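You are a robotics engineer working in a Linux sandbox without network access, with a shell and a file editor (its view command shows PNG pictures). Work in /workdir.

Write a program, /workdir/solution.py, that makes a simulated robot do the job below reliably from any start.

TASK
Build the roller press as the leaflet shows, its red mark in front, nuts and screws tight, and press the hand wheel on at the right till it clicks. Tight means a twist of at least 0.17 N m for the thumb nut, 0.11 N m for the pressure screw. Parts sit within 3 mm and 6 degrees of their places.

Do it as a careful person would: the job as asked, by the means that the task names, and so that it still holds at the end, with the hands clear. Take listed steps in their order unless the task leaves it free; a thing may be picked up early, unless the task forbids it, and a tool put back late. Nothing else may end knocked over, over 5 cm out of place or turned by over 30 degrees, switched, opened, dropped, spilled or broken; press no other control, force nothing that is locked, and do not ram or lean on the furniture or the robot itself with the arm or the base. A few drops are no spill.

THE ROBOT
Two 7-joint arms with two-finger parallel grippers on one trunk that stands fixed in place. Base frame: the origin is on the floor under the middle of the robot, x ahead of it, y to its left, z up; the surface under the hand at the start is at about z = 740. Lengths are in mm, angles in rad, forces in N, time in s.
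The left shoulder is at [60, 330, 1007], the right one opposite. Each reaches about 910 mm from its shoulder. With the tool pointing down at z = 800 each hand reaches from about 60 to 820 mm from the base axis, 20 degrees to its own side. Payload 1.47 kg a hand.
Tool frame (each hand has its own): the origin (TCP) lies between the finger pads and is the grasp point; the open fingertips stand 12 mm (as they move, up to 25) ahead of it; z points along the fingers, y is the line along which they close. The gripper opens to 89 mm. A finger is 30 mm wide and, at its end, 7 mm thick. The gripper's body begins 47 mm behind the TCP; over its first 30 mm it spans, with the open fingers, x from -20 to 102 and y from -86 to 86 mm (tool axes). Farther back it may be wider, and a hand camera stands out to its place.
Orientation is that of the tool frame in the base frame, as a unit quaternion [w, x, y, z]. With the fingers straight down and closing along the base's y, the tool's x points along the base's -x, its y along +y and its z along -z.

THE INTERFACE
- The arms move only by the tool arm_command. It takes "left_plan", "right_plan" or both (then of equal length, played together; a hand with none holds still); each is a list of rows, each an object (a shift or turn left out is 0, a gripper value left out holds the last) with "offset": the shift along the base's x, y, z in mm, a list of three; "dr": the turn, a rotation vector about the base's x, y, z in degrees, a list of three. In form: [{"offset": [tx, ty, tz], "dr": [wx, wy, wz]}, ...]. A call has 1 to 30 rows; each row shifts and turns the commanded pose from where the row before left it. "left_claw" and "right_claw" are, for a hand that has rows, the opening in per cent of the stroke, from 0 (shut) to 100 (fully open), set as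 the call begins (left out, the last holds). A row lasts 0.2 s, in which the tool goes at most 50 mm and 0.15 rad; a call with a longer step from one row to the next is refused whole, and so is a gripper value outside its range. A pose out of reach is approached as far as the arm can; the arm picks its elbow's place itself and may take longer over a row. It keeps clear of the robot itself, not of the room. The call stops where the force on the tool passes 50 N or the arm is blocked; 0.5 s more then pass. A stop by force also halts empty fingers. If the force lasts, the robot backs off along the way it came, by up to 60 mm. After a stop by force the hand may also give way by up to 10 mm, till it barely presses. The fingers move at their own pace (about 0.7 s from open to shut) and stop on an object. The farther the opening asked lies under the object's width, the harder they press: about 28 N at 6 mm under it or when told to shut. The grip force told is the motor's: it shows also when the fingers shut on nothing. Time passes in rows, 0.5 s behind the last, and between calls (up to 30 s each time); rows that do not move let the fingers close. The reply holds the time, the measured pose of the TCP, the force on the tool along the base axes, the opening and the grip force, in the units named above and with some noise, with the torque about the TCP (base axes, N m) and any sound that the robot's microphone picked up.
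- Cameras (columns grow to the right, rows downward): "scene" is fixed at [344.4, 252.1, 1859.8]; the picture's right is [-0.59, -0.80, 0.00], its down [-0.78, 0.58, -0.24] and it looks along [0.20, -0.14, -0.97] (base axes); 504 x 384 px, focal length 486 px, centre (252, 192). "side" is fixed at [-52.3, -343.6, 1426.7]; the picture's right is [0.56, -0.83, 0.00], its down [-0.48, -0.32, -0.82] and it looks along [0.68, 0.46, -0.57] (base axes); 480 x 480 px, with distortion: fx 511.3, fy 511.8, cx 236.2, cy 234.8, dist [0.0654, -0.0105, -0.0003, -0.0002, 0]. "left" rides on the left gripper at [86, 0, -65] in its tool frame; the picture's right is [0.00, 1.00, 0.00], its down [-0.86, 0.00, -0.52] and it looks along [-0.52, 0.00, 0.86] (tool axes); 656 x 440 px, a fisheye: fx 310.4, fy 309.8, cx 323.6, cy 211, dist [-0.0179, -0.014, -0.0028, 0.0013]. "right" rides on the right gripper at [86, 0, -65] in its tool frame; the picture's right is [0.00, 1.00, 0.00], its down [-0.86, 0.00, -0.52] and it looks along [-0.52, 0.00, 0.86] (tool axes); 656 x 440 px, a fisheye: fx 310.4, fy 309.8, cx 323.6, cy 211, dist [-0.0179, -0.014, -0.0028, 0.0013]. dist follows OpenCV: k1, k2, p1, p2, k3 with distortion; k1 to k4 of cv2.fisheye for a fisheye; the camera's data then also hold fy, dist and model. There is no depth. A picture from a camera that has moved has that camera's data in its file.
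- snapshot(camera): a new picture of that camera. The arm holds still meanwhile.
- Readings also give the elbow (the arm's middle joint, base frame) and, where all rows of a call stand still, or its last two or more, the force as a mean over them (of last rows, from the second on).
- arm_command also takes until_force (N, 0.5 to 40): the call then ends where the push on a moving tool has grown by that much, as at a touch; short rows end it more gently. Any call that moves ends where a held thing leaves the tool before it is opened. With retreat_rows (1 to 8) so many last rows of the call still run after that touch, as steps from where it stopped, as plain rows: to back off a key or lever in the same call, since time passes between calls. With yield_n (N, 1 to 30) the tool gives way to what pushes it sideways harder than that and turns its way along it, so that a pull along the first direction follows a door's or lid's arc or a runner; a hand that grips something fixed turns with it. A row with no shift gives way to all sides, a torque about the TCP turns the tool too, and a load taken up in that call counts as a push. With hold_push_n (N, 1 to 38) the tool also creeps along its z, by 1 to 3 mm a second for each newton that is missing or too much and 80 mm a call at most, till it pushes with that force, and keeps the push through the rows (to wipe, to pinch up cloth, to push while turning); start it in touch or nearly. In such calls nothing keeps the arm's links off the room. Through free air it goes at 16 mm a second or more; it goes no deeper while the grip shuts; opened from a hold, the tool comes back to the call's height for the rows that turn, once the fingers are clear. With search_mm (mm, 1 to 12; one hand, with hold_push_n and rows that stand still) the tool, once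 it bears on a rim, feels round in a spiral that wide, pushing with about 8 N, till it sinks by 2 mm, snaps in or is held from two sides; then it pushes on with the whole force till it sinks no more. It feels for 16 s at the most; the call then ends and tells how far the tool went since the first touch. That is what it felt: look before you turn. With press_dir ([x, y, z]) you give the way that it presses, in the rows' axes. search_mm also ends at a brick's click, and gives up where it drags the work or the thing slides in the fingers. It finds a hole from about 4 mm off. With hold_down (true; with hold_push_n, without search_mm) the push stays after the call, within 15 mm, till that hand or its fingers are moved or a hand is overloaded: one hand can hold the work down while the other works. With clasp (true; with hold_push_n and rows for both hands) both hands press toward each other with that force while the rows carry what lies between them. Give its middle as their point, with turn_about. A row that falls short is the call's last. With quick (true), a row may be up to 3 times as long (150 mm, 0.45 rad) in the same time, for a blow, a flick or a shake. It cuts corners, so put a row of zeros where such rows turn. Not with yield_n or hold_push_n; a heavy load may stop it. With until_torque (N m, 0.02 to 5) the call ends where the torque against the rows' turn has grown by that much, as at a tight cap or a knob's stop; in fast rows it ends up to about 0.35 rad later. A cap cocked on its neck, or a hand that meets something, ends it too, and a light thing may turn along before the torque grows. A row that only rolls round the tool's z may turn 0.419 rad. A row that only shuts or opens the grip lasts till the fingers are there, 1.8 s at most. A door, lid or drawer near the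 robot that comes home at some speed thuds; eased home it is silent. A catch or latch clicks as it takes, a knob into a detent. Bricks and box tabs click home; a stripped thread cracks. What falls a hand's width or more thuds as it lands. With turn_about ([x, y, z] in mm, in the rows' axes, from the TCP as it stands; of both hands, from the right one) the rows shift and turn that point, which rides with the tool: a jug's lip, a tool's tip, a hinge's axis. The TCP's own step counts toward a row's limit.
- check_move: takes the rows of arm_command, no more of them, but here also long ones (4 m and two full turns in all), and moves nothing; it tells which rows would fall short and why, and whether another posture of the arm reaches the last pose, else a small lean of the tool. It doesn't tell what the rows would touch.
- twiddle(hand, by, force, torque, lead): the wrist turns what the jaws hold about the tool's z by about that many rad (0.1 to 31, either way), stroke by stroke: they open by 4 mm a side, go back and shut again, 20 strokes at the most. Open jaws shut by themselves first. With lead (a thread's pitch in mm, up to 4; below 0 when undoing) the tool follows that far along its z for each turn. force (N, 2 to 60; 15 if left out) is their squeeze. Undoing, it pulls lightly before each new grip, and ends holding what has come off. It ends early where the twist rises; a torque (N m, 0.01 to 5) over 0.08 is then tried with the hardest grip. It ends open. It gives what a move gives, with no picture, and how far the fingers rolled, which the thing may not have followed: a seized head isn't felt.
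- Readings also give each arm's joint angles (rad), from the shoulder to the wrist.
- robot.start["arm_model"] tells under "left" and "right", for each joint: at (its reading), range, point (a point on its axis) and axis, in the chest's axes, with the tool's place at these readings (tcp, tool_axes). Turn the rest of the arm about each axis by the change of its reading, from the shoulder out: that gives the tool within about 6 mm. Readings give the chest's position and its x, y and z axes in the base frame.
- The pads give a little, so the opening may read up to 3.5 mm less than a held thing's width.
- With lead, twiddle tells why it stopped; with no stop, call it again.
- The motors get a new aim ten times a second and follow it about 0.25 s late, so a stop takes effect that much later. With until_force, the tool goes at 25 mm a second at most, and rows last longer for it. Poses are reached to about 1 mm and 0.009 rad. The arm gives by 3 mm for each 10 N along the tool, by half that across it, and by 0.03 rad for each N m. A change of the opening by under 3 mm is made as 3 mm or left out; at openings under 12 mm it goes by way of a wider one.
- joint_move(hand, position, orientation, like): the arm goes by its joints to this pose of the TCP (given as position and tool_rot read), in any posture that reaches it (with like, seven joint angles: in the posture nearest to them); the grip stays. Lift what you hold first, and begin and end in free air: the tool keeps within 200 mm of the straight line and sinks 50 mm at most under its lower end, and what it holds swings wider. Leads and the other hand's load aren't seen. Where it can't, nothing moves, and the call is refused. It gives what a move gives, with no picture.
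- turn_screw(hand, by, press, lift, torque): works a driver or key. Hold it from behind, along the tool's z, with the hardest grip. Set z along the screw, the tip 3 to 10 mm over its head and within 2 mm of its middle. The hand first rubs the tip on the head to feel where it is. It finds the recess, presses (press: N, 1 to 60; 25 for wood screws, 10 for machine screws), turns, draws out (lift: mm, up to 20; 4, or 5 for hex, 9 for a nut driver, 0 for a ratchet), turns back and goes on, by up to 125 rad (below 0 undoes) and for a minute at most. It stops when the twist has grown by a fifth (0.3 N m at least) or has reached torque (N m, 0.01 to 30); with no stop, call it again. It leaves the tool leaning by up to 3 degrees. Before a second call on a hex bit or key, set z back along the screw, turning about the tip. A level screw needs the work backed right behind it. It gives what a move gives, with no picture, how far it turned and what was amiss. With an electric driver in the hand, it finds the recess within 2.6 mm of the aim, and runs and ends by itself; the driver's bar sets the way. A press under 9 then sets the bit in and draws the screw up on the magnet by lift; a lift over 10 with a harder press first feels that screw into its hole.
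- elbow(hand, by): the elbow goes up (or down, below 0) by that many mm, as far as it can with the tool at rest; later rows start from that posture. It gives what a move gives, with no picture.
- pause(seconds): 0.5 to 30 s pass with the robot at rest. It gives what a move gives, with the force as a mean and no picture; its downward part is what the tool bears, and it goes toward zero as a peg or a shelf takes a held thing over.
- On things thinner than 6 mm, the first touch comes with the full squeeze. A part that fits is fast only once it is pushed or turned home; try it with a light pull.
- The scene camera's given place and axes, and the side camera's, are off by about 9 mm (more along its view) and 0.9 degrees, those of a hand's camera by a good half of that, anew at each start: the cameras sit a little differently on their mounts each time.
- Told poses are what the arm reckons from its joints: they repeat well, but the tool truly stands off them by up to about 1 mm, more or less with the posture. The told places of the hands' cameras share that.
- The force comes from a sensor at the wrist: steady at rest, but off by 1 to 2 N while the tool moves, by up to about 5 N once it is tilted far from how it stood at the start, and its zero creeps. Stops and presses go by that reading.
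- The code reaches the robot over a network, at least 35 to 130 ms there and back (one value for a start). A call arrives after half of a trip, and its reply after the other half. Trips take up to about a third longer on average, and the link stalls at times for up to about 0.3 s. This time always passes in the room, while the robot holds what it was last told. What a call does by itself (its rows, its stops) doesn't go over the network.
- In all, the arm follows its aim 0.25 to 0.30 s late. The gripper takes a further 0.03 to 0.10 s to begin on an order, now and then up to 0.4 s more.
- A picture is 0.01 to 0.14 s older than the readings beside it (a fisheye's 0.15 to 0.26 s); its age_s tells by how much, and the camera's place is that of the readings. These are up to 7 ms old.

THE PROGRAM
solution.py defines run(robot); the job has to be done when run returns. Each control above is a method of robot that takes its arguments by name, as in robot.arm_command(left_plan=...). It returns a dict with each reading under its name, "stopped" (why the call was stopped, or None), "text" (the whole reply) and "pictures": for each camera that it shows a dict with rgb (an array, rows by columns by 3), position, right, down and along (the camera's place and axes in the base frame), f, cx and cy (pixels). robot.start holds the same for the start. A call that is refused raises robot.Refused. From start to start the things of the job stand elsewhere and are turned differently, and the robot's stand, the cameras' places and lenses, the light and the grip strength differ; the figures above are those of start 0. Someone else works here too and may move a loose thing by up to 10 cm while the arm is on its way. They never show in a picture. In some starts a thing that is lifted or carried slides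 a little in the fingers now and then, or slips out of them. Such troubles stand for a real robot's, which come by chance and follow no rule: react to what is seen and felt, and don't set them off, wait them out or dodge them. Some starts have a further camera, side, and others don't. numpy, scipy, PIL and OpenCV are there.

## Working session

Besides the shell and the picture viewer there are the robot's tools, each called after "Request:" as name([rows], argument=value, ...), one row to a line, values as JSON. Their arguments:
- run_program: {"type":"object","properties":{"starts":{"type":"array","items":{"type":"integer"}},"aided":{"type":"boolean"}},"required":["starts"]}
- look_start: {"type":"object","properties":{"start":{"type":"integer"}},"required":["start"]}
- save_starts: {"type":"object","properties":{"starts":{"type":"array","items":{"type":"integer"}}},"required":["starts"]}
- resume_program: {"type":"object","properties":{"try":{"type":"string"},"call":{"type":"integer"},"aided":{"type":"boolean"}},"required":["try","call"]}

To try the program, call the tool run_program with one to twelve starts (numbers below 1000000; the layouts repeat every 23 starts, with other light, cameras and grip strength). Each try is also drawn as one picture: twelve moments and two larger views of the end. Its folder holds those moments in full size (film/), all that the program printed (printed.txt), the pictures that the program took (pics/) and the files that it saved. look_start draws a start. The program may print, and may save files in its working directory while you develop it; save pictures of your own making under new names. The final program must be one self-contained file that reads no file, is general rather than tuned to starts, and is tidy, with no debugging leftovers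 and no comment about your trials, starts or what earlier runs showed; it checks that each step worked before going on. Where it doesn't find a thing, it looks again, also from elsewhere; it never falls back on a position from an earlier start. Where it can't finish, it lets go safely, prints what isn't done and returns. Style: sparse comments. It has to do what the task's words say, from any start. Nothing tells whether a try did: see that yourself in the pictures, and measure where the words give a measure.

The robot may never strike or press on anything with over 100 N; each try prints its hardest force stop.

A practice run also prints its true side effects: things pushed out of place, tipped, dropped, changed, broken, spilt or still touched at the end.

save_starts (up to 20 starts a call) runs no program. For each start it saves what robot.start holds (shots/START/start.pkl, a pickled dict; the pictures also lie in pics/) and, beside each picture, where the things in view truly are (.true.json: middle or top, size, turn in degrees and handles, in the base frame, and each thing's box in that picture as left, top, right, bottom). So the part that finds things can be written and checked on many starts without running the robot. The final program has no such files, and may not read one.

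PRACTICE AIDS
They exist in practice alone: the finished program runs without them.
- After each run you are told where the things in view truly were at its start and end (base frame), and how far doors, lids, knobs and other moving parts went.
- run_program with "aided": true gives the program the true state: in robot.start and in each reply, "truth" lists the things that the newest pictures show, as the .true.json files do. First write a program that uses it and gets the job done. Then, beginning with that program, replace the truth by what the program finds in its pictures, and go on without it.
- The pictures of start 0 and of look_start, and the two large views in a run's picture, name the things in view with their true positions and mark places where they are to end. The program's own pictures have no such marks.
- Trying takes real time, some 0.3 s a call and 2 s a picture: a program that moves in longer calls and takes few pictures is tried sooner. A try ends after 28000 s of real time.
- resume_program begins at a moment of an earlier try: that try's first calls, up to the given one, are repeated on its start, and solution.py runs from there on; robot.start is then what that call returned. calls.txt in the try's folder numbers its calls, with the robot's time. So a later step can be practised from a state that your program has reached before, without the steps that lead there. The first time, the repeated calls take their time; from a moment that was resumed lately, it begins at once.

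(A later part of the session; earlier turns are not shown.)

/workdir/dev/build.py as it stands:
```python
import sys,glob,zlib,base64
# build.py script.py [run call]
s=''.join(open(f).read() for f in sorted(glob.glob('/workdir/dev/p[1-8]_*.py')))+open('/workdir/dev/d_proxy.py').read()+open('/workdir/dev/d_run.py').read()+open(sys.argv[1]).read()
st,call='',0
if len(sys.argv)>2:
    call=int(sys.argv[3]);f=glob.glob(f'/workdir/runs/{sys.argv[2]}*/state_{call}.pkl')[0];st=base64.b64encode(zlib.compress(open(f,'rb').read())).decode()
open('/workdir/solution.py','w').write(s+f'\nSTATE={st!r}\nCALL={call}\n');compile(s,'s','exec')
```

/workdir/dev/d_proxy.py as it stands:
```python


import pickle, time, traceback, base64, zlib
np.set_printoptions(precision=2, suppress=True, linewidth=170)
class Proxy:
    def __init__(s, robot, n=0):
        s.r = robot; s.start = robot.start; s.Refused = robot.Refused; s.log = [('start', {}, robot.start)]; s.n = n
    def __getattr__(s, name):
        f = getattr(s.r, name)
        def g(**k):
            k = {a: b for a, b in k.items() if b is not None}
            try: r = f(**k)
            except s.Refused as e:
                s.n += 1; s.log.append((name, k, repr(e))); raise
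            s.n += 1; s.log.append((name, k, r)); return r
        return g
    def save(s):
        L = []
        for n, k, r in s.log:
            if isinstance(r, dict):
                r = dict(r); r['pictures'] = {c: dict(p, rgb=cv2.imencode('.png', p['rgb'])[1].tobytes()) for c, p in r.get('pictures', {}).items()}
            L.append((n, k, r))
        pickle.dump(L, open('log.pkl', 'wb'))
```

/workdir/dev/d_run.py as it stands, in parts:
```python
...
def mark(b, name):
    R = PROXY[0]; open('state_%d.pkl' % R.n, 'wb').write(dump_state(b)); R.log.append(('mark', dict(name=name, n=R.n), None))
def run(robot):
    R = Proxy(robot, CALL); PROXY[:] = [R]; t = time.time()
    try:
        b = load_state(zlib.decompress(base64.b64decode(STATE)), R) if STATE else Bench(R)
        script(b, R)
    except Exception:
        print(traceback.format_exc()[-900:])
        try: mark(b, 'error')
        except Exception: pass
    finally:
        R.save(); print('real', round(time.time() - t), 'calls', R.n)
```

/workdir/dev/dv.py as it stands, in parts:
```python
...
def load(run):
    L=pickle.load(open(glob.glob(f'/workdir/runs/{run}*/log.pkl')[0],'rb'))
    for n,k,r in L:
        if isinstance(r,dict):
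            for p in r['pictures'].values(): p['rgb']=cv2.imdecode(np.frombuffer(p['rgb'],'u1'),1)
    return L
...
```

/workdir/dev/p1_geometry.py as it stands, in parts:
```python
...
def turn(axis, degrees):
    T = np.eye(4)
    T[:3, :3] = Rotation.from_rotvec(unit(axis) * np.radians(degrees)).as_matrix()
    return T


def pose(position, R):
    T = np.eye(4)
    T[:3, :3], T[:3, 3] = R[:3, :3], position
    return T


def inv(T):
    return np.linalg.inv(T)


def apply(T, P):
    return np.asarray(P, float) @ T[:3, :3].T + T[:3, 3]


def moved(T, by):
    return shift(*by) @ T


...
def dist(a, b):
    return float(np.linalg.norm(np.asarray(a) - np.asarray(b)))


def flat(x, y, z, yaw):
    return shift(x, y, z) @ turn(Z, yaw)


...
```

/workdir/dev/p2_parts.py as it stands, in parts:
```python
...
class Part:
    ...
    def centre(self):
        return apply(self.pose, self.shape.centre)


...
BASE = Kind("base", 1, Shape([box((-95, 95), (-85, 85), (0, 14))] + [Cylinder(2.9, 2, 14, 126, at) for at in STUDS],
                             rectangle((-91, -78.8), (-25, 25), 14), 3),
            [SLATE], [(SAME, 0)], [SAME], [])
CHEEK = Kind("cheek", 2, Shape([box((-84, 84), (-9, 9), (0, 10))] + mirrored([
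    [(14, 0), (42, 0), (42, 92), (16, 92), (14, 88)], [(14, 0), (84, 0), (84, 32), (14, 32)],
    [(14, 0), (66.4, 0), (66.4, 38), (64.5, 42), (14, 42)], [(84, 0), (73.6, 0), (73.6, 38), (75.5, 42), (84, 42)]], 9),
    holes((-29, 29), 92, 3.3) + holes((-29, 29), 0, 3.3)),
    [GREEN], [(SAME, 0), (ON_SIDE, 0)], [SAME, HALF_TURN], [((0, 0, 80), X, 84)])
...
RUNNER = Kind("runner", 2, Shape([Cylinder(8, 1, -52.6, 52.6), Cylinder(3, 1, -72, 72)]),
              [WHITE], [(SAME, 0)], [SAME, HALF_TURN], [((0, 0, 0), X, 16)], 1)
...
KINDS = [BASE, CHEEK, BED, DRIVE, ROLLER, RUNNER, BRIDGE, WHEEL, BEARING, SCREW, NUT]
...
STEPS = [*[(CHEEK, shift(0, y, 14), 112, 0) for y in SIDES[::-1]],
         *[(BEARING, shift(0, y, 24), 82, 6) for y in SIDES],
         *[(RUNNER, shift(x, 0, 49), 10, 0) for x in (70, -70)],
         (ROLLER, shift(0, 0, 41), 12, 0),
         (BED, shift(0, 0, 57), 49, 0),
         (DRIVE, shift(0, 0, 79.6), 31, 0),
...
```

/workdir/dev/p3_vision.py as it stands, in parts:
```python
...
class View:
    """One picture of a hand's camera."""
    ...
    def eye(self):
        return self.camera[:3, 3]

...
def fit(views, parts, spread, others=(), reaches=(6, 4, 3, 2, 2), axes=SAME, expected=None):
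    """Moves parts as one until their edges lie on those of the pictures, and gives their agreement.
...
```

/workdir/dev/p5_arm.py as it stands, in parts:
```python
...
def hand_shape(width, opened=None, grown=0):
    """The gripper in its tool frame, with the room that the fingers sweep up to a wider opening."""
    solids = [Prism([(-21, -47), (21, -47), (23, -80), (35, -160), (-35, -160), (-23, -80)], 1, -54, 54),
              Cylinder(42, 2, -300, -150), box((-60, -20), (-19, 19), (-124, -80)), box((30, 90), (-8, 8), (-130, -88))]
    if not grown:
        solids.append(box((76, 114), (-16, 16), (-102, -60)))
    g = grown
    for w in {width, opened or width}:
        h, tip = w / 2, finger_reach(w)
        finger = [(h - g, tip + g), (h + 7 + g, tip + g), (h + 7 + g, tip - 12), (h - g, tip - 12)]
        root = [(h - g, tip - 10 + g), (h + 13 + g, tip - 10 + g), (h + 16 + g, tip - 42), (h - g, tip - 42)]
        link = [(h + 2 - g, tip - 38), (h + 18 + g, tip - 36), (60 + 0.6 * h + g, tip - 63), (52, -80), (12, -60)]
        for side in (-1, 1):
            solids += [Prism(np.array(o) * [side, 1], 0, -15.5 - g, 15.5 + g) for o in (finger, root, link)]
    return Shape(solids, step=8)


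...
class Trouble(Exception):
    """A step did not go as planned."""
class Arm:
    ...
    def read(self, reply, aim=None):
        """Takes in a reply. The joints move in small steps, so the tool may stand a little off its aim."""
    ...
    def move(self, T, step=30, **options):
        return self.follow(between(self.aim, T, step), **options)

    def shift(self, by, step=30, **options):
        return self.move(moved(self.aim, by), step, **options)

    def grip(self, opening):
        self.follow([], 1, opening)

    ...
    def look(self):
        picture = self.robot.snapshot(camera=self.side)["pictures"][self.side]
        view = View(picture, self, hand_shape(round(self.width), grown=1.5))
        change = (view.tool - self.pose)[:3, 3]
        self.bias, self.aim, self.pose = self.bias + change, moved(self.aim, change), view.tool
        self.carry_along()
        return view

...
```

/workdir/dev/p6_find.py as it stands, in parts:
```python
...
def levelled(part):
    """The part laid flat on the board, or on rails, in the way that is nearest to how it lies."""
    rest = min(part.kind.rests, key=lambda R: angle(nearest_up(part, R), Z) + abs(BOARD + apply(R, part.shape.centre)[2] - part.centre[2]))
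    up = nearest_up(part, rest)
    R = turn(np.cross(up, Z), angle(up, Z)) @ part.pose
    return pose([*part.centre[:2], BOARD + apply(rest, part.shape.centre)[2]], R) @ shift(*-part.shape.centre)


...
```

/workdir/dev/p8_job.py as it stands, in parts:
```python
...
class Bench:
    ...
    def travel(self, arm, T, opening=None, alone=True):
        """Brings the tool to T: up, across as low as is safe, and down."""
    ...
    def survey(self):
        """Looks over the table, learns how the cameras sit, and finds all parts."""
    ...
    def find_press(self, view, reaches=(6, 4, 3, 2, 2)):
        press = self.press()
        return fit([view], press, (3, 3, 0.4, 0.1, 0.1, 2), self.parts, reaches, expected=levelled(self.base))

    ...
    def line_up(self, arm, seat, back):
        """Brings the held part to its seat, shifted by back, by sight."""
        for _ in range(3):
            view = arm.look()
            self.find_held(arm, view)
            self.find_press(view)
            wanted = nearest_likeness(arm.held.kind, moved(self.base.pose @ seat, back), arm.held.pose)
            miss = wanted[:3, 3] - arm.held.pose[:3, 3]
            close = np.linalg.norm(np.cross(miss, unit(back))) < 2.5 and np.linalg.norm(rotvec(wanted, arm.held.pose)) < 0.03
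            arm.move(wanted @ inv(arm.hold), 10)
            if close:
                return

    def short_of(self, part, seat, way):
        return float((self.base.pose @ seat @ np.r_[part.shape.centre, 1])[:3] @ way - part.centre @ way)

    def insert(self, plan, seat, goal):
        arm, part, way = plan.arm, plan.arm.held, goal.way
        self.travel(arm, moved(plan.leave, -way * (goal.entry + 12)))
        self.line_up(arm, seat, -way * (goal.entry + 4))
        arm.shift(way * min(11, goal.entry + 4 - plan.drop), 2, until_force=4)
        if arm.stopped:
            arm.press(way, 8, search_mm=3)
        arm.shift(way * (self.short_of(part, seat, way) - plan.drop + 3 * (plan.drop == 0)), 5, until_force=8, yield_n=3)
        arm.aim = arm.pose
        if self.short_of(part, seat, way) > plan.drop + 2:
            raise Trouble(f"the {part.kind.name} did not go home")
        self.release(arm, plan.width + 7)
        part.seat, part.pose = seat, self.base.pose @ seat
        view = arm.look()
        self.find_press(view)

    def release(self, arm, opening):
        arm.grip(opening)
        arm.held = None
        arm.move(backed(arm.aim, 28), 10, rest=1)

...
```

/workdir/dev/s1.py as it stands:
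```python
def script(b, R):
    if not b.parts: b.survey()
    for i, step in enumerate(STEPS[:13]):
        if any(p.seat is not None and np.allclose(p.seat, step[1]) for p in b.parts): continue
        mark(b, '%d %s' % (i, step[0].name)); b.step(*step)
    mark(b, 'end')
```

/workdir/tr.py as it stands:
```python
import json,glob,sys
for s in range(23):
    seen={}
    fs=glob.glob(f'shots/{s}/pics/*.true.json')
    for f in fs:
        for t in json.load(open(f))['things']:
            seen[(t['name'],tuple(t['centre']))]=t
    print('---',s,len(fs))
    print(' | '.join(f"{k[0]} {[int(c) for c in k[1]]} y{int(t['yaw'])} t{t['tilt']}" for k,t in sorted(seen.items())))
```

View /workdir/a.png

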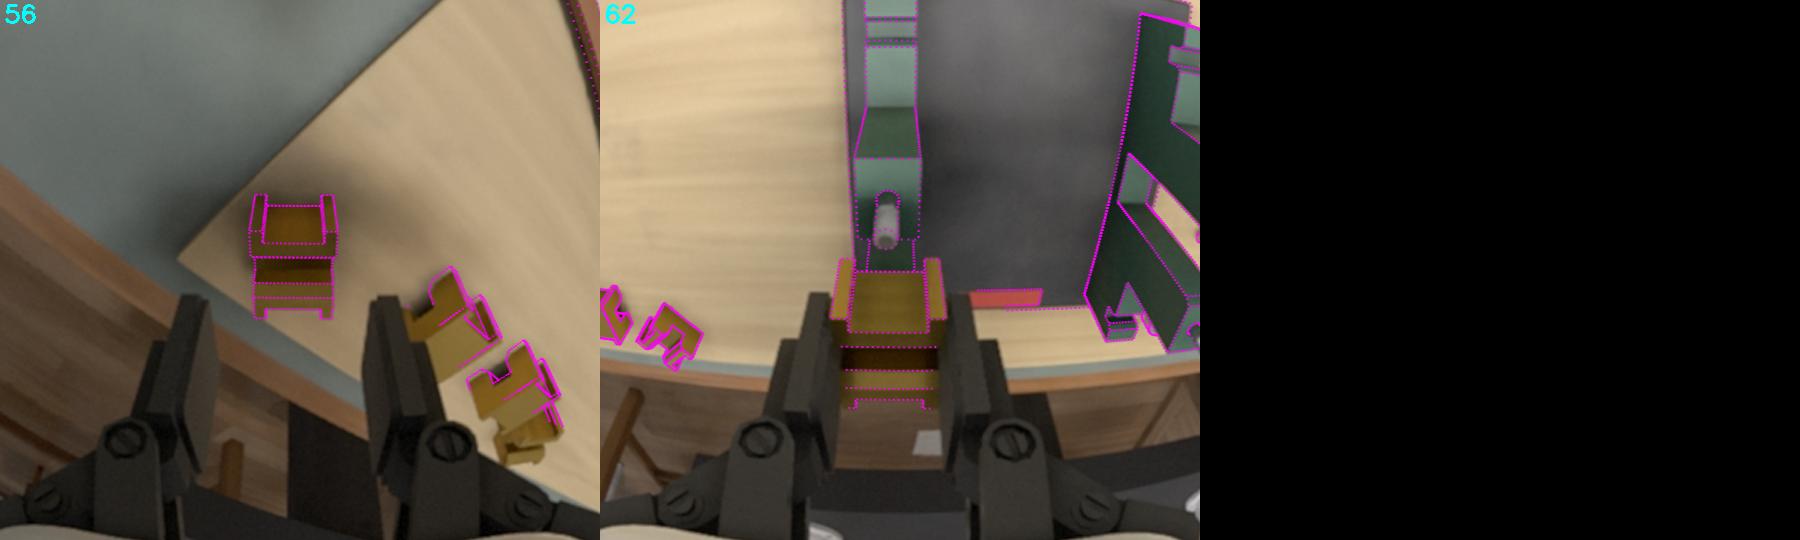

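```bash
cd /workdir/dev; cat > s2.py <<'E'
def script(b, R):
    arm = b.arms[0]
    stud = apply(b.base.pose, [-29, 63.2, 126])
    T0 = flat(*stud, 0) @ turn(X, 180)
    b.travel(arm, moved(T0, [-40, 0, 70]), 40)
    v = arm.look(); b.find_press(v); stud = apply(b.base.pose, [-29, 63.2, 126])
    for yaw, pts in ((40, [(20,0),(24,0),(27,0),(30,0),(34,0),(40,0),(50,0),(60,0),(72,0),(86,0),(27,14),(27,-14)]), (-140, [(-20,0),(-23,0),(-26,0),(-30,0),(-36,0)])):
        Rm = flat(0,0,0,yaw) @ turn(X, 180)
        b.travel(arm, moved(Rm, stud + [0,0,50]))
        for x, y in pts:
            T = moved(Rm, stud - apply(Rm, [x, y, -40]))
            arm.move(T, 15)
            arm.shift(-38 * Z, 2, until_force=3)
            print(x, y, 'stud in tool', apply(inv(arm.pose), stud), bool(arm.stopped))
            arm.move(T, 15)
        arm.shift(90 * Z)
E
python build.py s2.py 012 24
```

```text
(no output)
```

Request:
resume_program(try="012_start18", call=24)

```text
start 18: the program ran to its end; ended at 171 s after 58 calls; force stops 0; side effects: none; picture: runs/014_start18/film.png
truly, at the start (base frame, mm): press base middle [605.0, 130.0, 809.0], turned -90.0 degrees; bed roller middle [667.0, -75.0, 762.0], turned -180.0 degrees; drive roller middle [732.0, -88.0, 762.0], turned -180.0 degrees; side cheek middle [660.0, 265.0, 792.0], turned -90.0 degrees; thin runner middle [608.0, -75.0, 754.0], turned -180.0 degrees; brass bearing middle [479.0, 544.0, 758.0], turned -47.0 degrees; brass bearing middle [493.0, 406.0, 758.0], turned -90.0 degrees; red bridge middle [600.0, -210.0, 757.0], turned -90.0 degrees; side cheek middle [660.0, 327.0, 792.0], turned -90.0 degrees; thin runner middle [558.0, -75.0, 754.0], turned -180.0 degrees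; brass bearing middle [476.0, 353.0, 758.0], turned -50.0 degrees; brass bearing middle [493.0, 474.0, 758.0], turned -90.0 degrees; red bridge middle [600.0, -265.0, 757.0], turned -90.0 degrees; sliding bed middle [646.0, 493.0, 762.0], turned 163.0 degrees; thumb nut middle [490.0, 5.0, 753.0], turned -90.0 degrees; thumb nut middle [490.0, -48.0, 753.0], turned -90.0 degrees
truly, at the end (base frame, mm): press base middle [605.0, 130.0, 809.0], turned -90.0 degrees; bed roller middle [667.0, -75.0, 762.0], turned -180.0 degrees; drive roller middle [732.0, -88.0, 762.0], turned -180.0 degrees; side cheek middle [660.0, 265.0, 792.0], turned -90.0 degrees; thin runner middle [608.0, -75.0, 754.0], turned -180.0 degrees; brass bearing middle [479.0, 544.0, 758.0], turned -47.0 degrees; brass bearing middle [493.0, 406.0, 758.0], turned -90.0 degrees; red bridge middle [600.0, -210.0, 757.0], turned -90.0 degrees; side cheek middle [660.0, 327.0, 792.0], turned -90.0 degrees; thin runner middle [558.0, -75.0, 754.0], turned -180.0 degrees; brass bearing middle [476.0, 353.0, 758.0], turned -50.0 degrees; brass bearing middle [493.0, 474.0, 758.0], turned -90.0 degrees; red bridge middle [600.0, -265.0, 757.0], turned -90.0 degrees; sliding bed middle [646.0, 493.0, 762.0], turned 163.0 degrees; thumb nut middle [490.0, 5.0, 753.0], turned -90.0 degrees; thumb nut middle [490.0, -48.0, 753.0], turned -90.0 degrees
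20 0 stud in tool [ 20.48  -0.67 -46.43] True
24 0 stud in tool [ 23.48   0.62 -46.29] True
27 0 stud in tool [ 27.14  -0.06 -46.47] True
30 0 stud in tool [ 30.11   0.06 -46.4 ] True
34 0 stud in tool [ 33.92  -0.94 -78.29] False
40 0 stud in tool [ 39.53   0.51 -78.39] False
50 0 stud in tool [ 49.41   0.73 -78.72] False
60 0 stud in tool [ 59.98  -0.67 -77.74] False
72 0 stud in tool [ 71.98   0.16 -77.62] False
86 0 stud in tool [ 85.47   0.41 -70.5 ] True
27 14 stud in tool [ 27.16  13.68 -46.34] True
27 -14 stud in tool [ 27.05 -13.55 -46.32] True
-20 0 stud in tool [-20.17   0.72 -46.4 ] True
-23 0 stud in tool [-22.94   0.84 -52.19] True
-26 0 stud in tool [-26.56  -0.94 -72.08] True
-30 0 stud in tool [-29.89   0.74 -78.48] False
-36 0 stud in tool [-35.43   0.06 -78.12] False
real 70 calls 82
```

```bash
cd /workdir/dev; sed -i 's/Prism(\[(-21, -47), (21, -47), (23, -80), (35, -160), (-35, -160), (-23, -80)\], 1, -54, 54)/Prism([(-20, -47), (30, -47), (31, -80), (37, -160), (-37, -160), (-25, -80)], 1, -54, 54)/' p5_arm.py
sed -i 's/(BEARING, shift(0, y, 24), 82, 6)/(BEARING, shift(0, y, 24), 82, 22)/' p2_parts.py; python build.py s1.py 012 53
```

```text
(no output)
```

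Request:
resume_program(try="012_start18", call=53)

```text
start 18: the program ran to its end; ended at 251 s after 45 calls; force stops 0; side effects: mini runner1 is still touched; picture: runs/015_start18/film.png
truly, at the start (base frame, mm): press base middle [605.0, 130.0, 809.0], turned -90.0 degrees; bed roller middle [667.0, -75.0, 762.0], turned -180.0 degrees; drive roller middle [732.0, -88.0, 762.0], turned -180.0 degrees; side cheek middle [660.0, 265.0, 792.0], turned -90.0 degrees; thin runner middle [608.0, -75.0, 754.0], turned -180.0 degrees; brass bearing middle [479.0, 544.0, 758.0], turned -47.0 degrees; brass bearing middle [493.0, 406.0, 758.0], turned -90.0 degrees; red bridge middle [600.0, -210.0, 757.0], turned -90.0 degrees; side cheek middle [660.0, 327.0, 792.0], turned -90.0 degrees; thin runner middle [558.0, -75.0, 754.0], turned -180.0 degrees; brass bearing middle [476.0, 353.0, 758.0], turned -50.0 degrees; brass bearing middle [493.0, 474.0, 758.0], turned -90.0 degrees; red bridge middle [600.0, -265.0, 757.0], turned -90.0 degrees; sliding bed middle [646.0, 493.0, 762.0], turned 163.0 degrees; thumb nut middle [490.0, 5.0, 753.0], turned -90.0 degrees; thumb nut middle [490.0, -48.0, 753.0], turned -90.0 degrees
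truly, at the end (base frame, mm): press base middle [605.0, 130.0, 809.0], turned -90.0 degrees; bed roller middle [667.0, -75.0, 762.0], turned -180.0 degrees; drive roller middle [732.0, -88.0, 762.0], turned -180.0 degrees; side cheek middle [605.0, 192.0, 806.0], turned -90.0 degrees; thin runner middle [608.0, -75.0, 754.0], turned -180.0 degrees; brass bearing middle [605.0, 192.0, 782.0], turned -91.0 degrees; brass bearing middle [493.0, 406.0, 758.0], turned -90.0 degrees; red bridge middle [600.0, -210.0, 757.0], turned -90.0 degrees; side cheek middle [605.0, 68.0, 806.0], turned -90.0 degrees; thin runner middle [675.0, 129.0, 802.0], turned -93.0 degrees; brass bearing middle [605.0, 67.0, 782.0], turned -90.0 degrees; brass bearing middle [493.0, 474.0, 758.0], turned -90.0 degrees; red bridge middle [600.0, -265.0, 757.0], turned -90.0 degrees; sliding bed middle [646.0, 493.0, 762.0], turned 163.0 degrees; thumb nut middle [490.0, 5.0, 753.0], turned -90.0 degrees; thumb nut middle [490.0, -48.0, 753.0], turned -90.0 degrees
Traceback (most recent call last):
  File "solution.py", line 1298, in run
    script(b, R)
    ~~~~~~^^^^^^
  File "solution.py", line 1309, in script
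    mark(b, '%d %s' % (i, step[0].name)); b.step(*step)
                                          ~~~~~~^^^^^^^
  File "solution.py", line 1238, in step
    self.insert(plan, seat, goal)
    ~~~~~~~~~~~^^^^^^^^^^^^^^^^^^
  File "solution.py", line 1216, in insert
    raise Trouble(f"the {part.kind.name} did not go home")
<run_path>.Trouble: the runner did not go home

real 153 calls 98
```

```bash
cd /workdir/dev; OMP_NUM_THREADS=1 python tr.py 015 53 | cut -c1-170
```

```text
== 2 bearing @ 53
54 l 2  | 605.4 193.1 916.7 w88.9 F 0 -0 -0
55 l 17 claw=46.2 | 479.0 546.1 826.8 w41.3 F 0 0 0
     take bearing 0.66/352 -0.75 -1.53 0.04 0.01 -0.01 -0.53
57 l 1  | 478.8 544.0 812.4 w41.3 F 0 0 -0
58 l 5 until_f=8 | 478.8 544.3 787.3 w41.3 F 1 -0 0
59 l 1 claw=21.4 | 478.6 544.1 787.0 w26.9 F 0 -1 0
60 l 4  | 478.7 543.7 812.1 w26.9 F 0 -0 -1
61 l 23  | 606.1 192.9 905.2 w26.9 F 0 -0 -1
     find_held bearing 0.76/267 -0.01 0.12 -0.11 0.17 0.37 0.18
     find_press base 0.80/1487 -0.29 0.46 -0.38 -0.04 -0.06 -0.01
63 l 1  | 607.2 193.6 895.8 w26.9 F 0 -0 -1
64 l 6 until_f=4 | 606.8 192.9 889.9 w26.9 F 0 -0 -1 stopped in row 6 (left hand): the force on the tool changed by as much as was asked; the commanded pose now lies on t
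65 l 2 hold_pu=8 search_=3 | 603.7 192.4 811.2 w26.9 F 1 0 1 the left tool went since the first touch: [-2.6, -1.1, -14.2] stopped in row 2 (left hand): it sank and bears
66 l 4 until_f=8 yield_n=3 | 603.6 192.6 826.8 w26.9 F 1 0 -1
67 l 1 claw=38.3 | 603.7 192.5 827.0 w33.6 F 0 -0 0
68 l 4  | 603.2 191.9 854.9 w33.6 F 0 -0 0
     find_press base 0.69/1584 -0.45 -0.49 -0.38 0.20 -0.06 -0.04
== 3 bearing @ 69
70 l 3  | 602.9 192.0 917.7 w33.6 F 1 0 0
71 l 27 claw=46.2 | 475.6 353.8 827.7 w40.9 F 1 0 0
     take bearing 0.74/354 0.88 -0.04 0.13 -0.01 0.01 0.13
73 l 1  | 476.3 354.2 812.2 w40.9 F 1 -0 -0
74 l 5 until_f=8 | 476.4 354.0 786.9 w40.9 F 0 0 0
75 l 1 claw=21.4 | 476.3 353.9 787.0 w26.9 F 1 -0 0
76 l 4  | 476.2 354.1 812.0 w26.9 F 0 0 -1
77 l 21  | 603.5 66.8 903.9 w26.9 F 0 0 -1
     find_held bearing 0.77/267 -0.17 0.12 -0.07 0.13 0.12 0.15
     find_press base 0.71/1630 -0.07 1.12 -0.06 -0.43 0.08 0.04
79 l 1  | 604.6 67.9 896.8 w26.9 F 0 0 -1
80 l 6 until_f=4 | 604.3 68.0 884.9 w26.9 F 2 0 -1
81 l 12 until_f=8 yield_n=3 | 604.2 68.0 826.2 w26.9 F 0 -0 -1
82 l 1 claw=38.3 | 604.2 68.0 826.3 w33.6 F 0 -0 0
83 l 4  | 604.4 68.7 854.9 w33.6 F 1 0 -0
     find_press base 0.68/1737 0.28 0.19 0.57 -0.11 0.01 -0.03
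== 4 runner @ 84
85 l 3  | 604.4 68.0 919.2 w33.6 F 0 -0 -0
86 l 30 claw=33.8 | 570.7 -40.9 919.1 w29.7 F 0 0 0
87 l 16 claw=33.8 | 559.7 -76.4 813.7 w29.7 F 1 0 0
     take runner 0.80/188 -0.23 0.08 0.03 -0.01 0.00 -0.03
89 l 1  | 559.2 -75.5 800.4 w29.7 F 0 -0 0
90 l 6 until_f=8 | 558.6 -75.0 774.0 w29.7 F 0 -0 -0
91 l 1 claw=9.0 | 558.2 -75.1 773.9 w16.1 F 0 0 0
92 l 4  | 557.9 -74.9 799.3 w16.1 F 0 0 -0
93 l 20  | 675.3 130.1 836.9 w16.1 F 0 0 -0
     find_held runner 0.71/122 -0.15 0.12 -0.04 -0.00 -0.31 0.16
     find_press base 0.68/1511 -1.43 -1.70 -0.06 0.47 -0.12 -0.20
95 l 1  | 673.7 128.0 828.5 w16.1 F 0 0 -1
96 l 6 until_f=4 | 674.2 128.2 827.4 w16.1 F 1 -0 -0 stopped in row 4 (left hand): the force on the tool changed by as much as was asked; the commanded pose now lies on t
97 l 2 hold_pu=8 search_=3 | 674.2 128.5 821.0 w16.1 F 1 -0 0 the left tool went since the first touch: [-0.2, 0.1, -5.5] stopped in row 2 (left hand): it sank and bears 
98 l 2 until_f=8 yield_n=3 | 674.5 128.5 821.0 w16.1 F 1 0 0 stopped in row 2 (left hand): the force on the tool changed by as much as was asked; the commanded pose now l
== error @ 98
```

```bash
cd /workdir/dev; OMP_NUM_THREADS=1 python tr.py 015 84 99 1.5 >/dev/null; python - <<'E'
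from PIL import Image
a=Image.open('/workdir/a.png').crop((0,0,1200,540));b=Image.open('/workdir/runs/015_start18/film.png').crop((0,600,1280,1000))
c=Image.new('RGB',(1280,940));c.paste(a,(0,0));c.paste(b,(0,540));c.save('/workdir/a.png')
E
```

```text
(no output)
```

View /workdir/a.png

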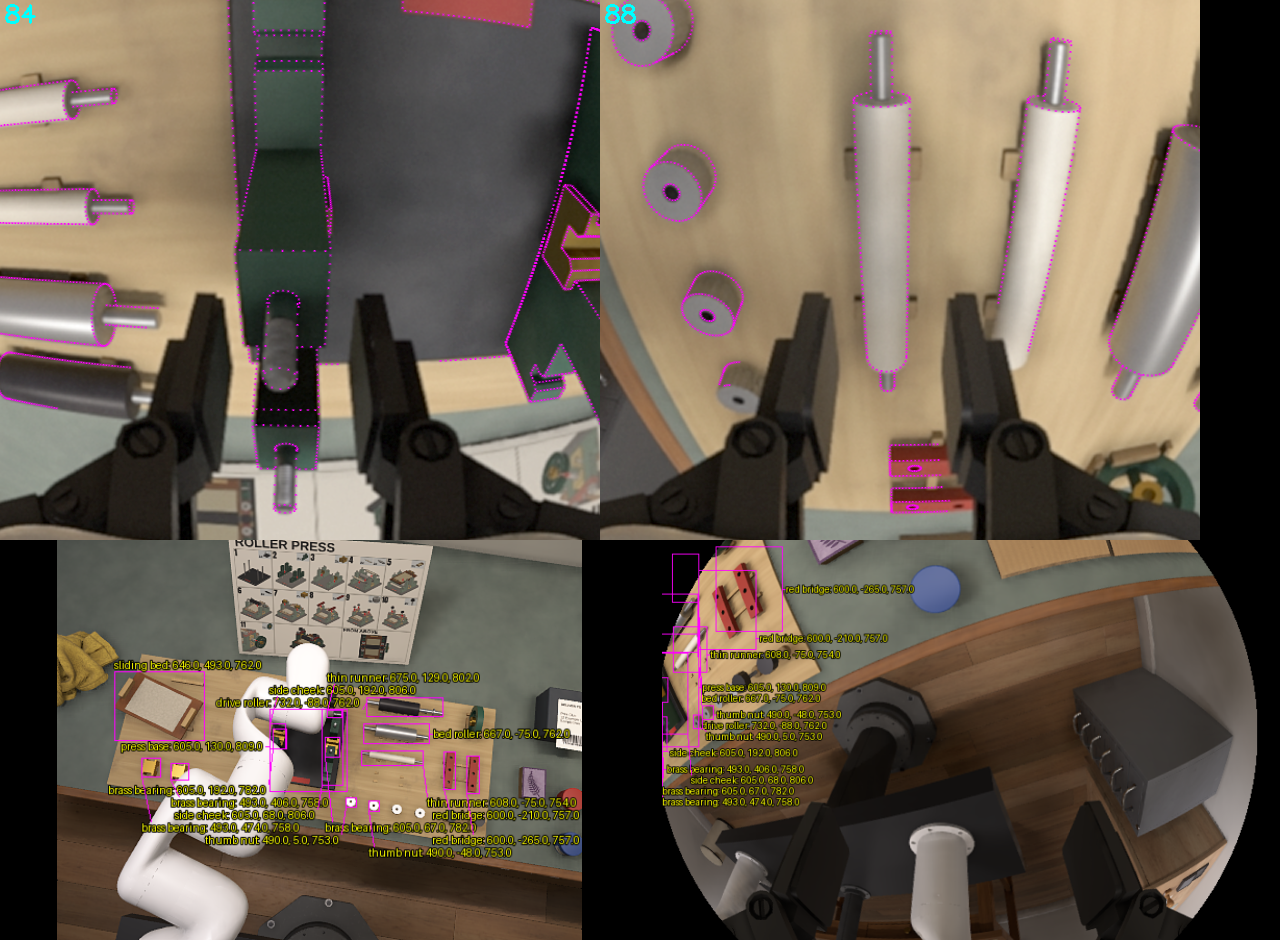

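```bash
cd /workdir/dev; OMP_NUM_THREADS=1 python tr.py 015 94 99 2.2 >/dev/null; python - <<'E'
from PIL import Image
import glob
a=Image.open('/workdir/a.png').crop((0,0,880,792));print(sorted(glob.glob('/workdir/runs/015_start18/film/*')))
a.save('/workdir/a.png')
E
```

```text
['/workdir/runs/015_start18/film/00_140s.png', '/workdir/runs/015_start18/film/01_149s.png', '/workdir/runs/015_start18/film/02_158s.png', '/workdir/runs/015_start18/film/03_168s.png', '/workdir/runs/015_start18/film/04_186s.png', '/workdir/runs/015_start18/film/05_196s.png', '/workdir/runs/015_start18/film/06_196s.png', '/workdir/runs/015_start18/film/07_207s.png', '/workdir/runs/015_start18/film/08_219s.png', '/workdir/runs/015_start18/film/09_234s.png', '/workdir/runs/015_start18/film/10_247s.png', '/workdir/runs/015_start18/film/11_251s.png']
```

View /workdir/a.png

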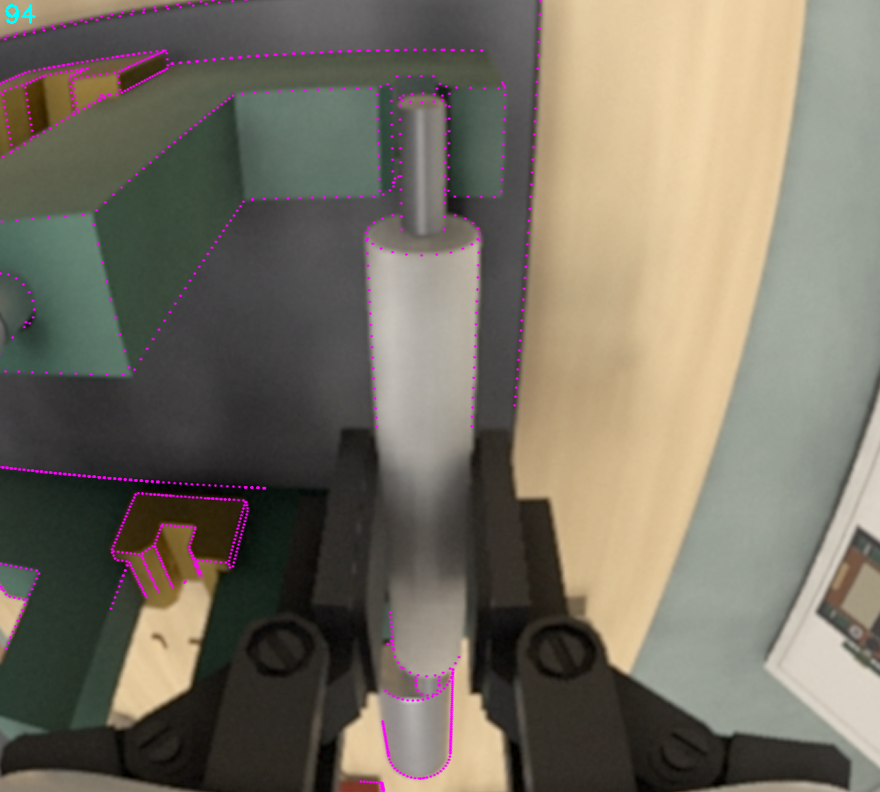

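```bash
cd /workdir/dev; python - <<'E'
import json,glob
seen={}
for f in glob.glob('/workdir/shots/*/pics/*.true.json'):
    for t in json.load(open(f))['things']:
        seen.setdefault(t['name'],t)
for n,t in seen.items(): print({k:v for k,v in t.items() if k not in('box',)})
E
cat > c1.py <<'E'
from dv import *
# cheeks and base fitted one by one in the close views
KN={k.name:k for k in KINDS}
for run in sys.argv[1:]:
    L=load(run);last={}
    for nm,k,r in L[1:]:
        if nm=='snapshot': pic=r['pictures'][k['camera']];side=k['camera']
        elif isinstance(r,dict): last=r
        if nm=='fit' and k['who']=='find_press':
            class a: mount=k['mount']
            v=View(pic,a,hand_shape(round(last.get(side+'_width',89)),grown=1.5));v.tool=k['tool']
            P=[Part(KN[n],T) for n,T in k['parts']]
            base=[p for p in P if p.kind is BASE][0]
            out=[]
            for p in [base]+sorted([p for p in P if p.kind is CHEEK and dist(p.centre,base.centre)<70],key=lambda p:p.centre[1]):
                p.pose=levelled(p) if p is base else p.pose
                sh,n=fit([v],[p],(3,3,.2,.1,.1,1),P,(3,2,2))
                out.append('%s %.2f/%d %s'%(p.kind.name,sh,n,p.centre.round(1)))
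            print('eye',v.eye.round(),*out)
E
OMP_NUM_THREADS=1 python c1.py 012 015
```

```text
{'name': 'press base', 'centre': [605.0, 80.0, 809.0], 'size': [170.0, 190.0, 126.0], 'yaw': -90.0, 'tilt': 0, 'foot_top_z': [746.0, 872.0]}
{'name': 'bed roller', 'centre': [667.0, -125.0, 762.0], 'size': [32.0, 32.0, 154.0], 'yaw': -180.0, 'tilt': 90, 'foot_top_z': [746.0, 778.0]}
{'name': 'drive roller', 'centre': [732.0, -138.0, 762.0], 'size': [32.0, 32.0, 181.0], 'yaw': -180.0, 'tilt': 90, 'foot_top_z': [746.0, 778.0]}
{'name': 'side cheek', 'centre': [660.0, 215.0, 792.0], 'size': [18.0, 168.0, 92.0], 'yaw': -90.0, 'tilt': 0, 'foot_top_z': [746.0, 838.0]}
{'name': 'thin runner', 'centre': [608.0, -125.0, 754.0], 'size': [16.0, 16.0, 144.0], 'yaw': -180.0, 'tilt': 90, 'foot_top_z': [746.0, 762.0]}
{'name': 'brass bearing', 'centre': [524.0, 250.0, 758.0], 'size': [27.0, 36.0, 24.0], 'yaw': 151.0, 'tilt': 0, 'foot_top_z': [746.0, 770.0]}
{'name': 'red bridge', 'centre': [600.0, -260.0, 757.0], 'size': [18.0, 84.0, 10.0], 'yaw': -90.0, 'tilt': 0, 'foot_top_z': [752.0, 762.0]}
{'name': 'sliding bed', 'centre': [707.0, 450.0, 763.0], 'size': [105.0, 184.0, 22.0], 'yaw': 129.0, 'tilt': 7, 'foot_top_z': [746.0, 780.0]}
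{'name': 'thumb nut', 'centre': [490.0, -45.0, 753.0], 'size': [22.0, 22.0, 14.0], 'yaw': -90.0, 'tilt': 0, 'foot_top_z': [746.0, 760.0]}
eye [ 606.  159. 1032.] base 0.87/390 [604.6 131.  808.9]
eye [607. 160. 934.] base 0.71/210 [604.8 130.7 808.9] cheek 0.82/969 [605.5  67.5 806.4]
eye [ 608.  285. 1032.] base 0.72/412 [605.3 129.3 808.9] cheek 0.77/378 [605.7  67.1 805.2]
eye [608. 284. 937.] base 0.65/303 [604.9 128.9 808.9] cheek 0.79/785 [605.2  66.9 806.2] cheek 0.62/980 [605.7 193.  806.4]
eye [697. 190. 974.] base 0.79/256 [605.  130.2 808.9] cheek 0.86/988 [605.1  67.2 805.9] cheek 0.66/240 [605.6 193.2 805.9]
eye [693. 189. 925.] base 0.70/250 [604.7 130.1 808.9] cheek 0.86/986 [604.8  67.  805.5] cheek 0.70/299 [603.9 192.8 805.8]
eye [513.  70. 973.] base 0.83/272 [604.9 130.9 808.9] cheek 0.81/232 [605.6  68.  805.6] cheek 0.81/861 [604.6 193.7 805.5]
eye [513.  72. 924.] base 0.79/287 [605.3 131.1 809. ] cheek 0.82/310 [604.6  68.1 806.5] cheek 0.74/860 [604.8 193.7 806.1]
eye [678. 221. 906.] base 0.77/241 [604.6 130.1 808.9] cheek 0.89/296 [603.1  66.8 805.8] cheek 0.76/580 [604.1 192.5 806.3]
```

```bash
cd /workdir/dev; python - <<'E'
s=open('p2_parts.py').read()
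s=s.replace('63.2','63').replace('52.6','52.5').replace('(RUNNER, shift(x, 0, 49), 10, 0)','(RUNNER, shift(x, 0, 49), 13, 0)')
open('p2_parts.py','w').write(s)
s=open('p5_arm.py').read()
s=s.replace('''    def grip(self, opening):''','''    def place(self, T):
        """Moves to a near pose and trims off what the joints' steps leave over."""
        self.move(T, 10)
        for _ in range(3):
            miss = (T - self.pose)[:3, 3]
            if np.linalg.norm(miss[:2]) < 0.4:
                break
            self.shift(0.8 * miss)

    def advance(self, way, length, step, force, **options):
        """Goes along way by length or till it is held up, and gives how much is left. A brush in passing does not end it."""
        end = self.pose[:3, 3] @ way + length
        for _ in range(5):
            if self.shift(way * length, step, until_force=force, **options) and not self.stopped:
                return 0.0
            before, length = length, end - self.pose[:3, 3] @ way
            if length < 0.6 or before - length < 0.6:
                break
        return length

    def grip(self, opening):''')
open('p5_arm.py','w').write(s)
s=open('p8_job.py').read()
s=s.replace("            arm.move(wanted @ inv(arm.hold), 10)\n","            arm.place(wanted @ inv(arm.hold))\n")
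a=s.index("    def insert(");b=s.index("    def release(")
s=s[:a]+'''    def enter(self, arm, seat, goal):
        """Gets the held part into its guides: lined up by sight, then by trying beside that."""
        way, axes = goal.way, self.base.pose[:3, :3]
        for offsets in ([(0, 0), (0, 1), (0, -1)], [(0, 0), (1, 0), (-1, 0), (0, 1.8), (0, -1.8)], [(1, 1), (-1, -1), (1, -1), (-1, 1)]):
            self.line_up(arm, seat, -way * (goal.entry + 3))
            over = arm.pose
            for x, y in offsets:
                if x or y:
                    arm.place(moved(over, axes @ [x, y, 0]))
                if arm.advance(way, 7, 1, 4) < 1:
                    return
                arm.shift(way * ((over - arm.pose)[:3, 3] @ way))
        raise Trouble(f"the {arm.held.kind.name} did not go in")

    def insert(self, plan, seat, goal):
        arm, part, way = plan.arm, plan.arm.held, goal.way
        self.travel(arm, moved(plan.leave, -way * (goal.entry + 12)))
        self.enter(arm, seat, goal)
        arm.advance(way, self.short_of(part, seat, way) - max(plan.drop, 3), 5, 8, yield_n=3)
        if not plan.drop:
            arm.advance(way, 5, 1.5, 5)
        arm.aim = arm.pose
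        if self.short_of(part, seat, way) > plan.drop + 2:
            raise Trouble(f"the {part.kind.name} did not go home")
        self.release(arm, plan.width + 7)
        part.seat, part.pose = seat, self.base.pose @ seat
        view = arm.look()
        self.find_press(view)

'''+s[b:]
open('p8_job.py','w').write(s)
s=open('d_run.py').read()
s=s.replace("print(traceback.format_exc()[-900:])","print(traceback.format_exc()[-420:])")
open('d_run.py','w').write(s)
E
cat > s1.py <<'E'
def script(b, R):
    if not b.parts: b.survey()
    for p in b.parts:
        if p.seat is not None:
            p.seat = min((s[1] for s in STEPS if s[0] is p.kind), key=lambda s: dist(s, p.seat)); p.pose = b.base.pose @ p.seat
    for i, step in enumerate(STEPS[:13]):
        if any(p.seat is not None and np.allclose(p.seat, step[1]) for p in b.parts): continue
        mark(b, '%d %s' % (i, step[0].name)); b.step(*step)
    mark(b, 'end')
E
python build.py s1.py 015 84
```

```text
(no output)
```

Request:
resume_program(try="015_start18", call=84)

```text
start 18: the program ran to its end; ended at 429 s after 126 calls; force stops 0; side effects: mini hood0 is still touched; picture: runs/016_start18/film.png
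truly, at the start (base frame, mm): press base middle [605.0, 130.0, 809.0], turned -90.0 degrees; bed roller middle [667.0, -75.0, 762.0], turned -180.0 degrees; drive roller middle [732.0, -88.0, 762.0], turned -180.0 degrees; side cheek middle [660.0, 265.0, 792.0], turned -90.0 degrees; thin runner middle [608.0, -75.0, 754.0], turned -180.0 degrees; brass bearing middle [479.0, 544.0, 758.0], turned -47.0 degrees; brass bearing middle [493.0, 406.0, 758.0], turned -90.0 degrees; red bridge middle [600.0, -210.0, 757.0], turned -90.0 degrees; side cheek middle [660.0, 327.0, 792.0], turned -90.0 degrees; thin runner middle [558.0, -75.0, 754.0], turned -180.0 degrees; brass bearing middle [476.0, 353.0, 758.0], turned -50.0 degrees; brass bearing middle [493.0, 474.0, 758.0], turned -90.0 degrees; red bridge middle [600.0, -265.0, 757.0], turned -90.0 degrees; sliding bed middle [646.0, 493.0, 762.0], turned 163.0 degrees; thumb nut middle [490.0, 5.0, 753.0], turned -90.0 degrees; thumb nut middle [490.0, -48.0, 753.0], turned -90.0 degrees
truly, at the end (base frame, mm): press base middle [605.0, 130.0, 809.0], turned -90.0 degrees; bed roller middle [605.0, 130.0, 787.0], turned 180.0 degrees; drive roller middle [607.0, 117.0, 825.0], turned -179.0 degrees; side cheek middle [606.0, 192.0, 806.0], turned -91.0 degrees; thin runner middle [535.0, 130.0, 795.0], turned 0.0 degrees; brass bearing middle [606.0, 192.0, 782.0], turned -91.0 degrees; brass bearing middle [606.0, 67.0, 860.0], turned -90.0 degrees; red bridge middle [600.0, -210.0, 757.0], turned -90.0 degrees; side cheek middle [606.0, 67.0, 806.0], turned -90.0 degrees; thin runner middle [675.0, 130.0, 795.0], turned 180.0 degrees; brass bearing middle [605.0, 67.0, 782.0], turned -90.0 degrees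; brass bearing middle [606.0, 193.0, 830.0], turned -90.0 degrees; red bridge middle [600.0, -265.0, 757.0], turned -90.0 degrees; sliding bed middle [606.0, 129.0, 814.0], turned -91.0 degrees; thumb nut middle [490.0, 5.0, 753.0], turned -90.0 degrees; thumb nut middle [490.0, -48.0, 753.0], turned -90.0 degrees
^^^^^
  File "solution.py", line 1345, in script
    mark(b, '%d %s' % (i, step[0].name)); b.step(*step)
                                          ~~~~~~^^^^^^^
  File "solution.py", line 1271, in step
    self.insert(plan, seat, goal)
    ~~~~~~~~~~~^^^^^^^^^^^^^^^^^^
  File "solution.py", line 1249, in insert
    raise Trouble(f"the {part.kind.name} did not go home")
<run_path>.Trouble: the bearing did not go home

real 233 calls 210
```

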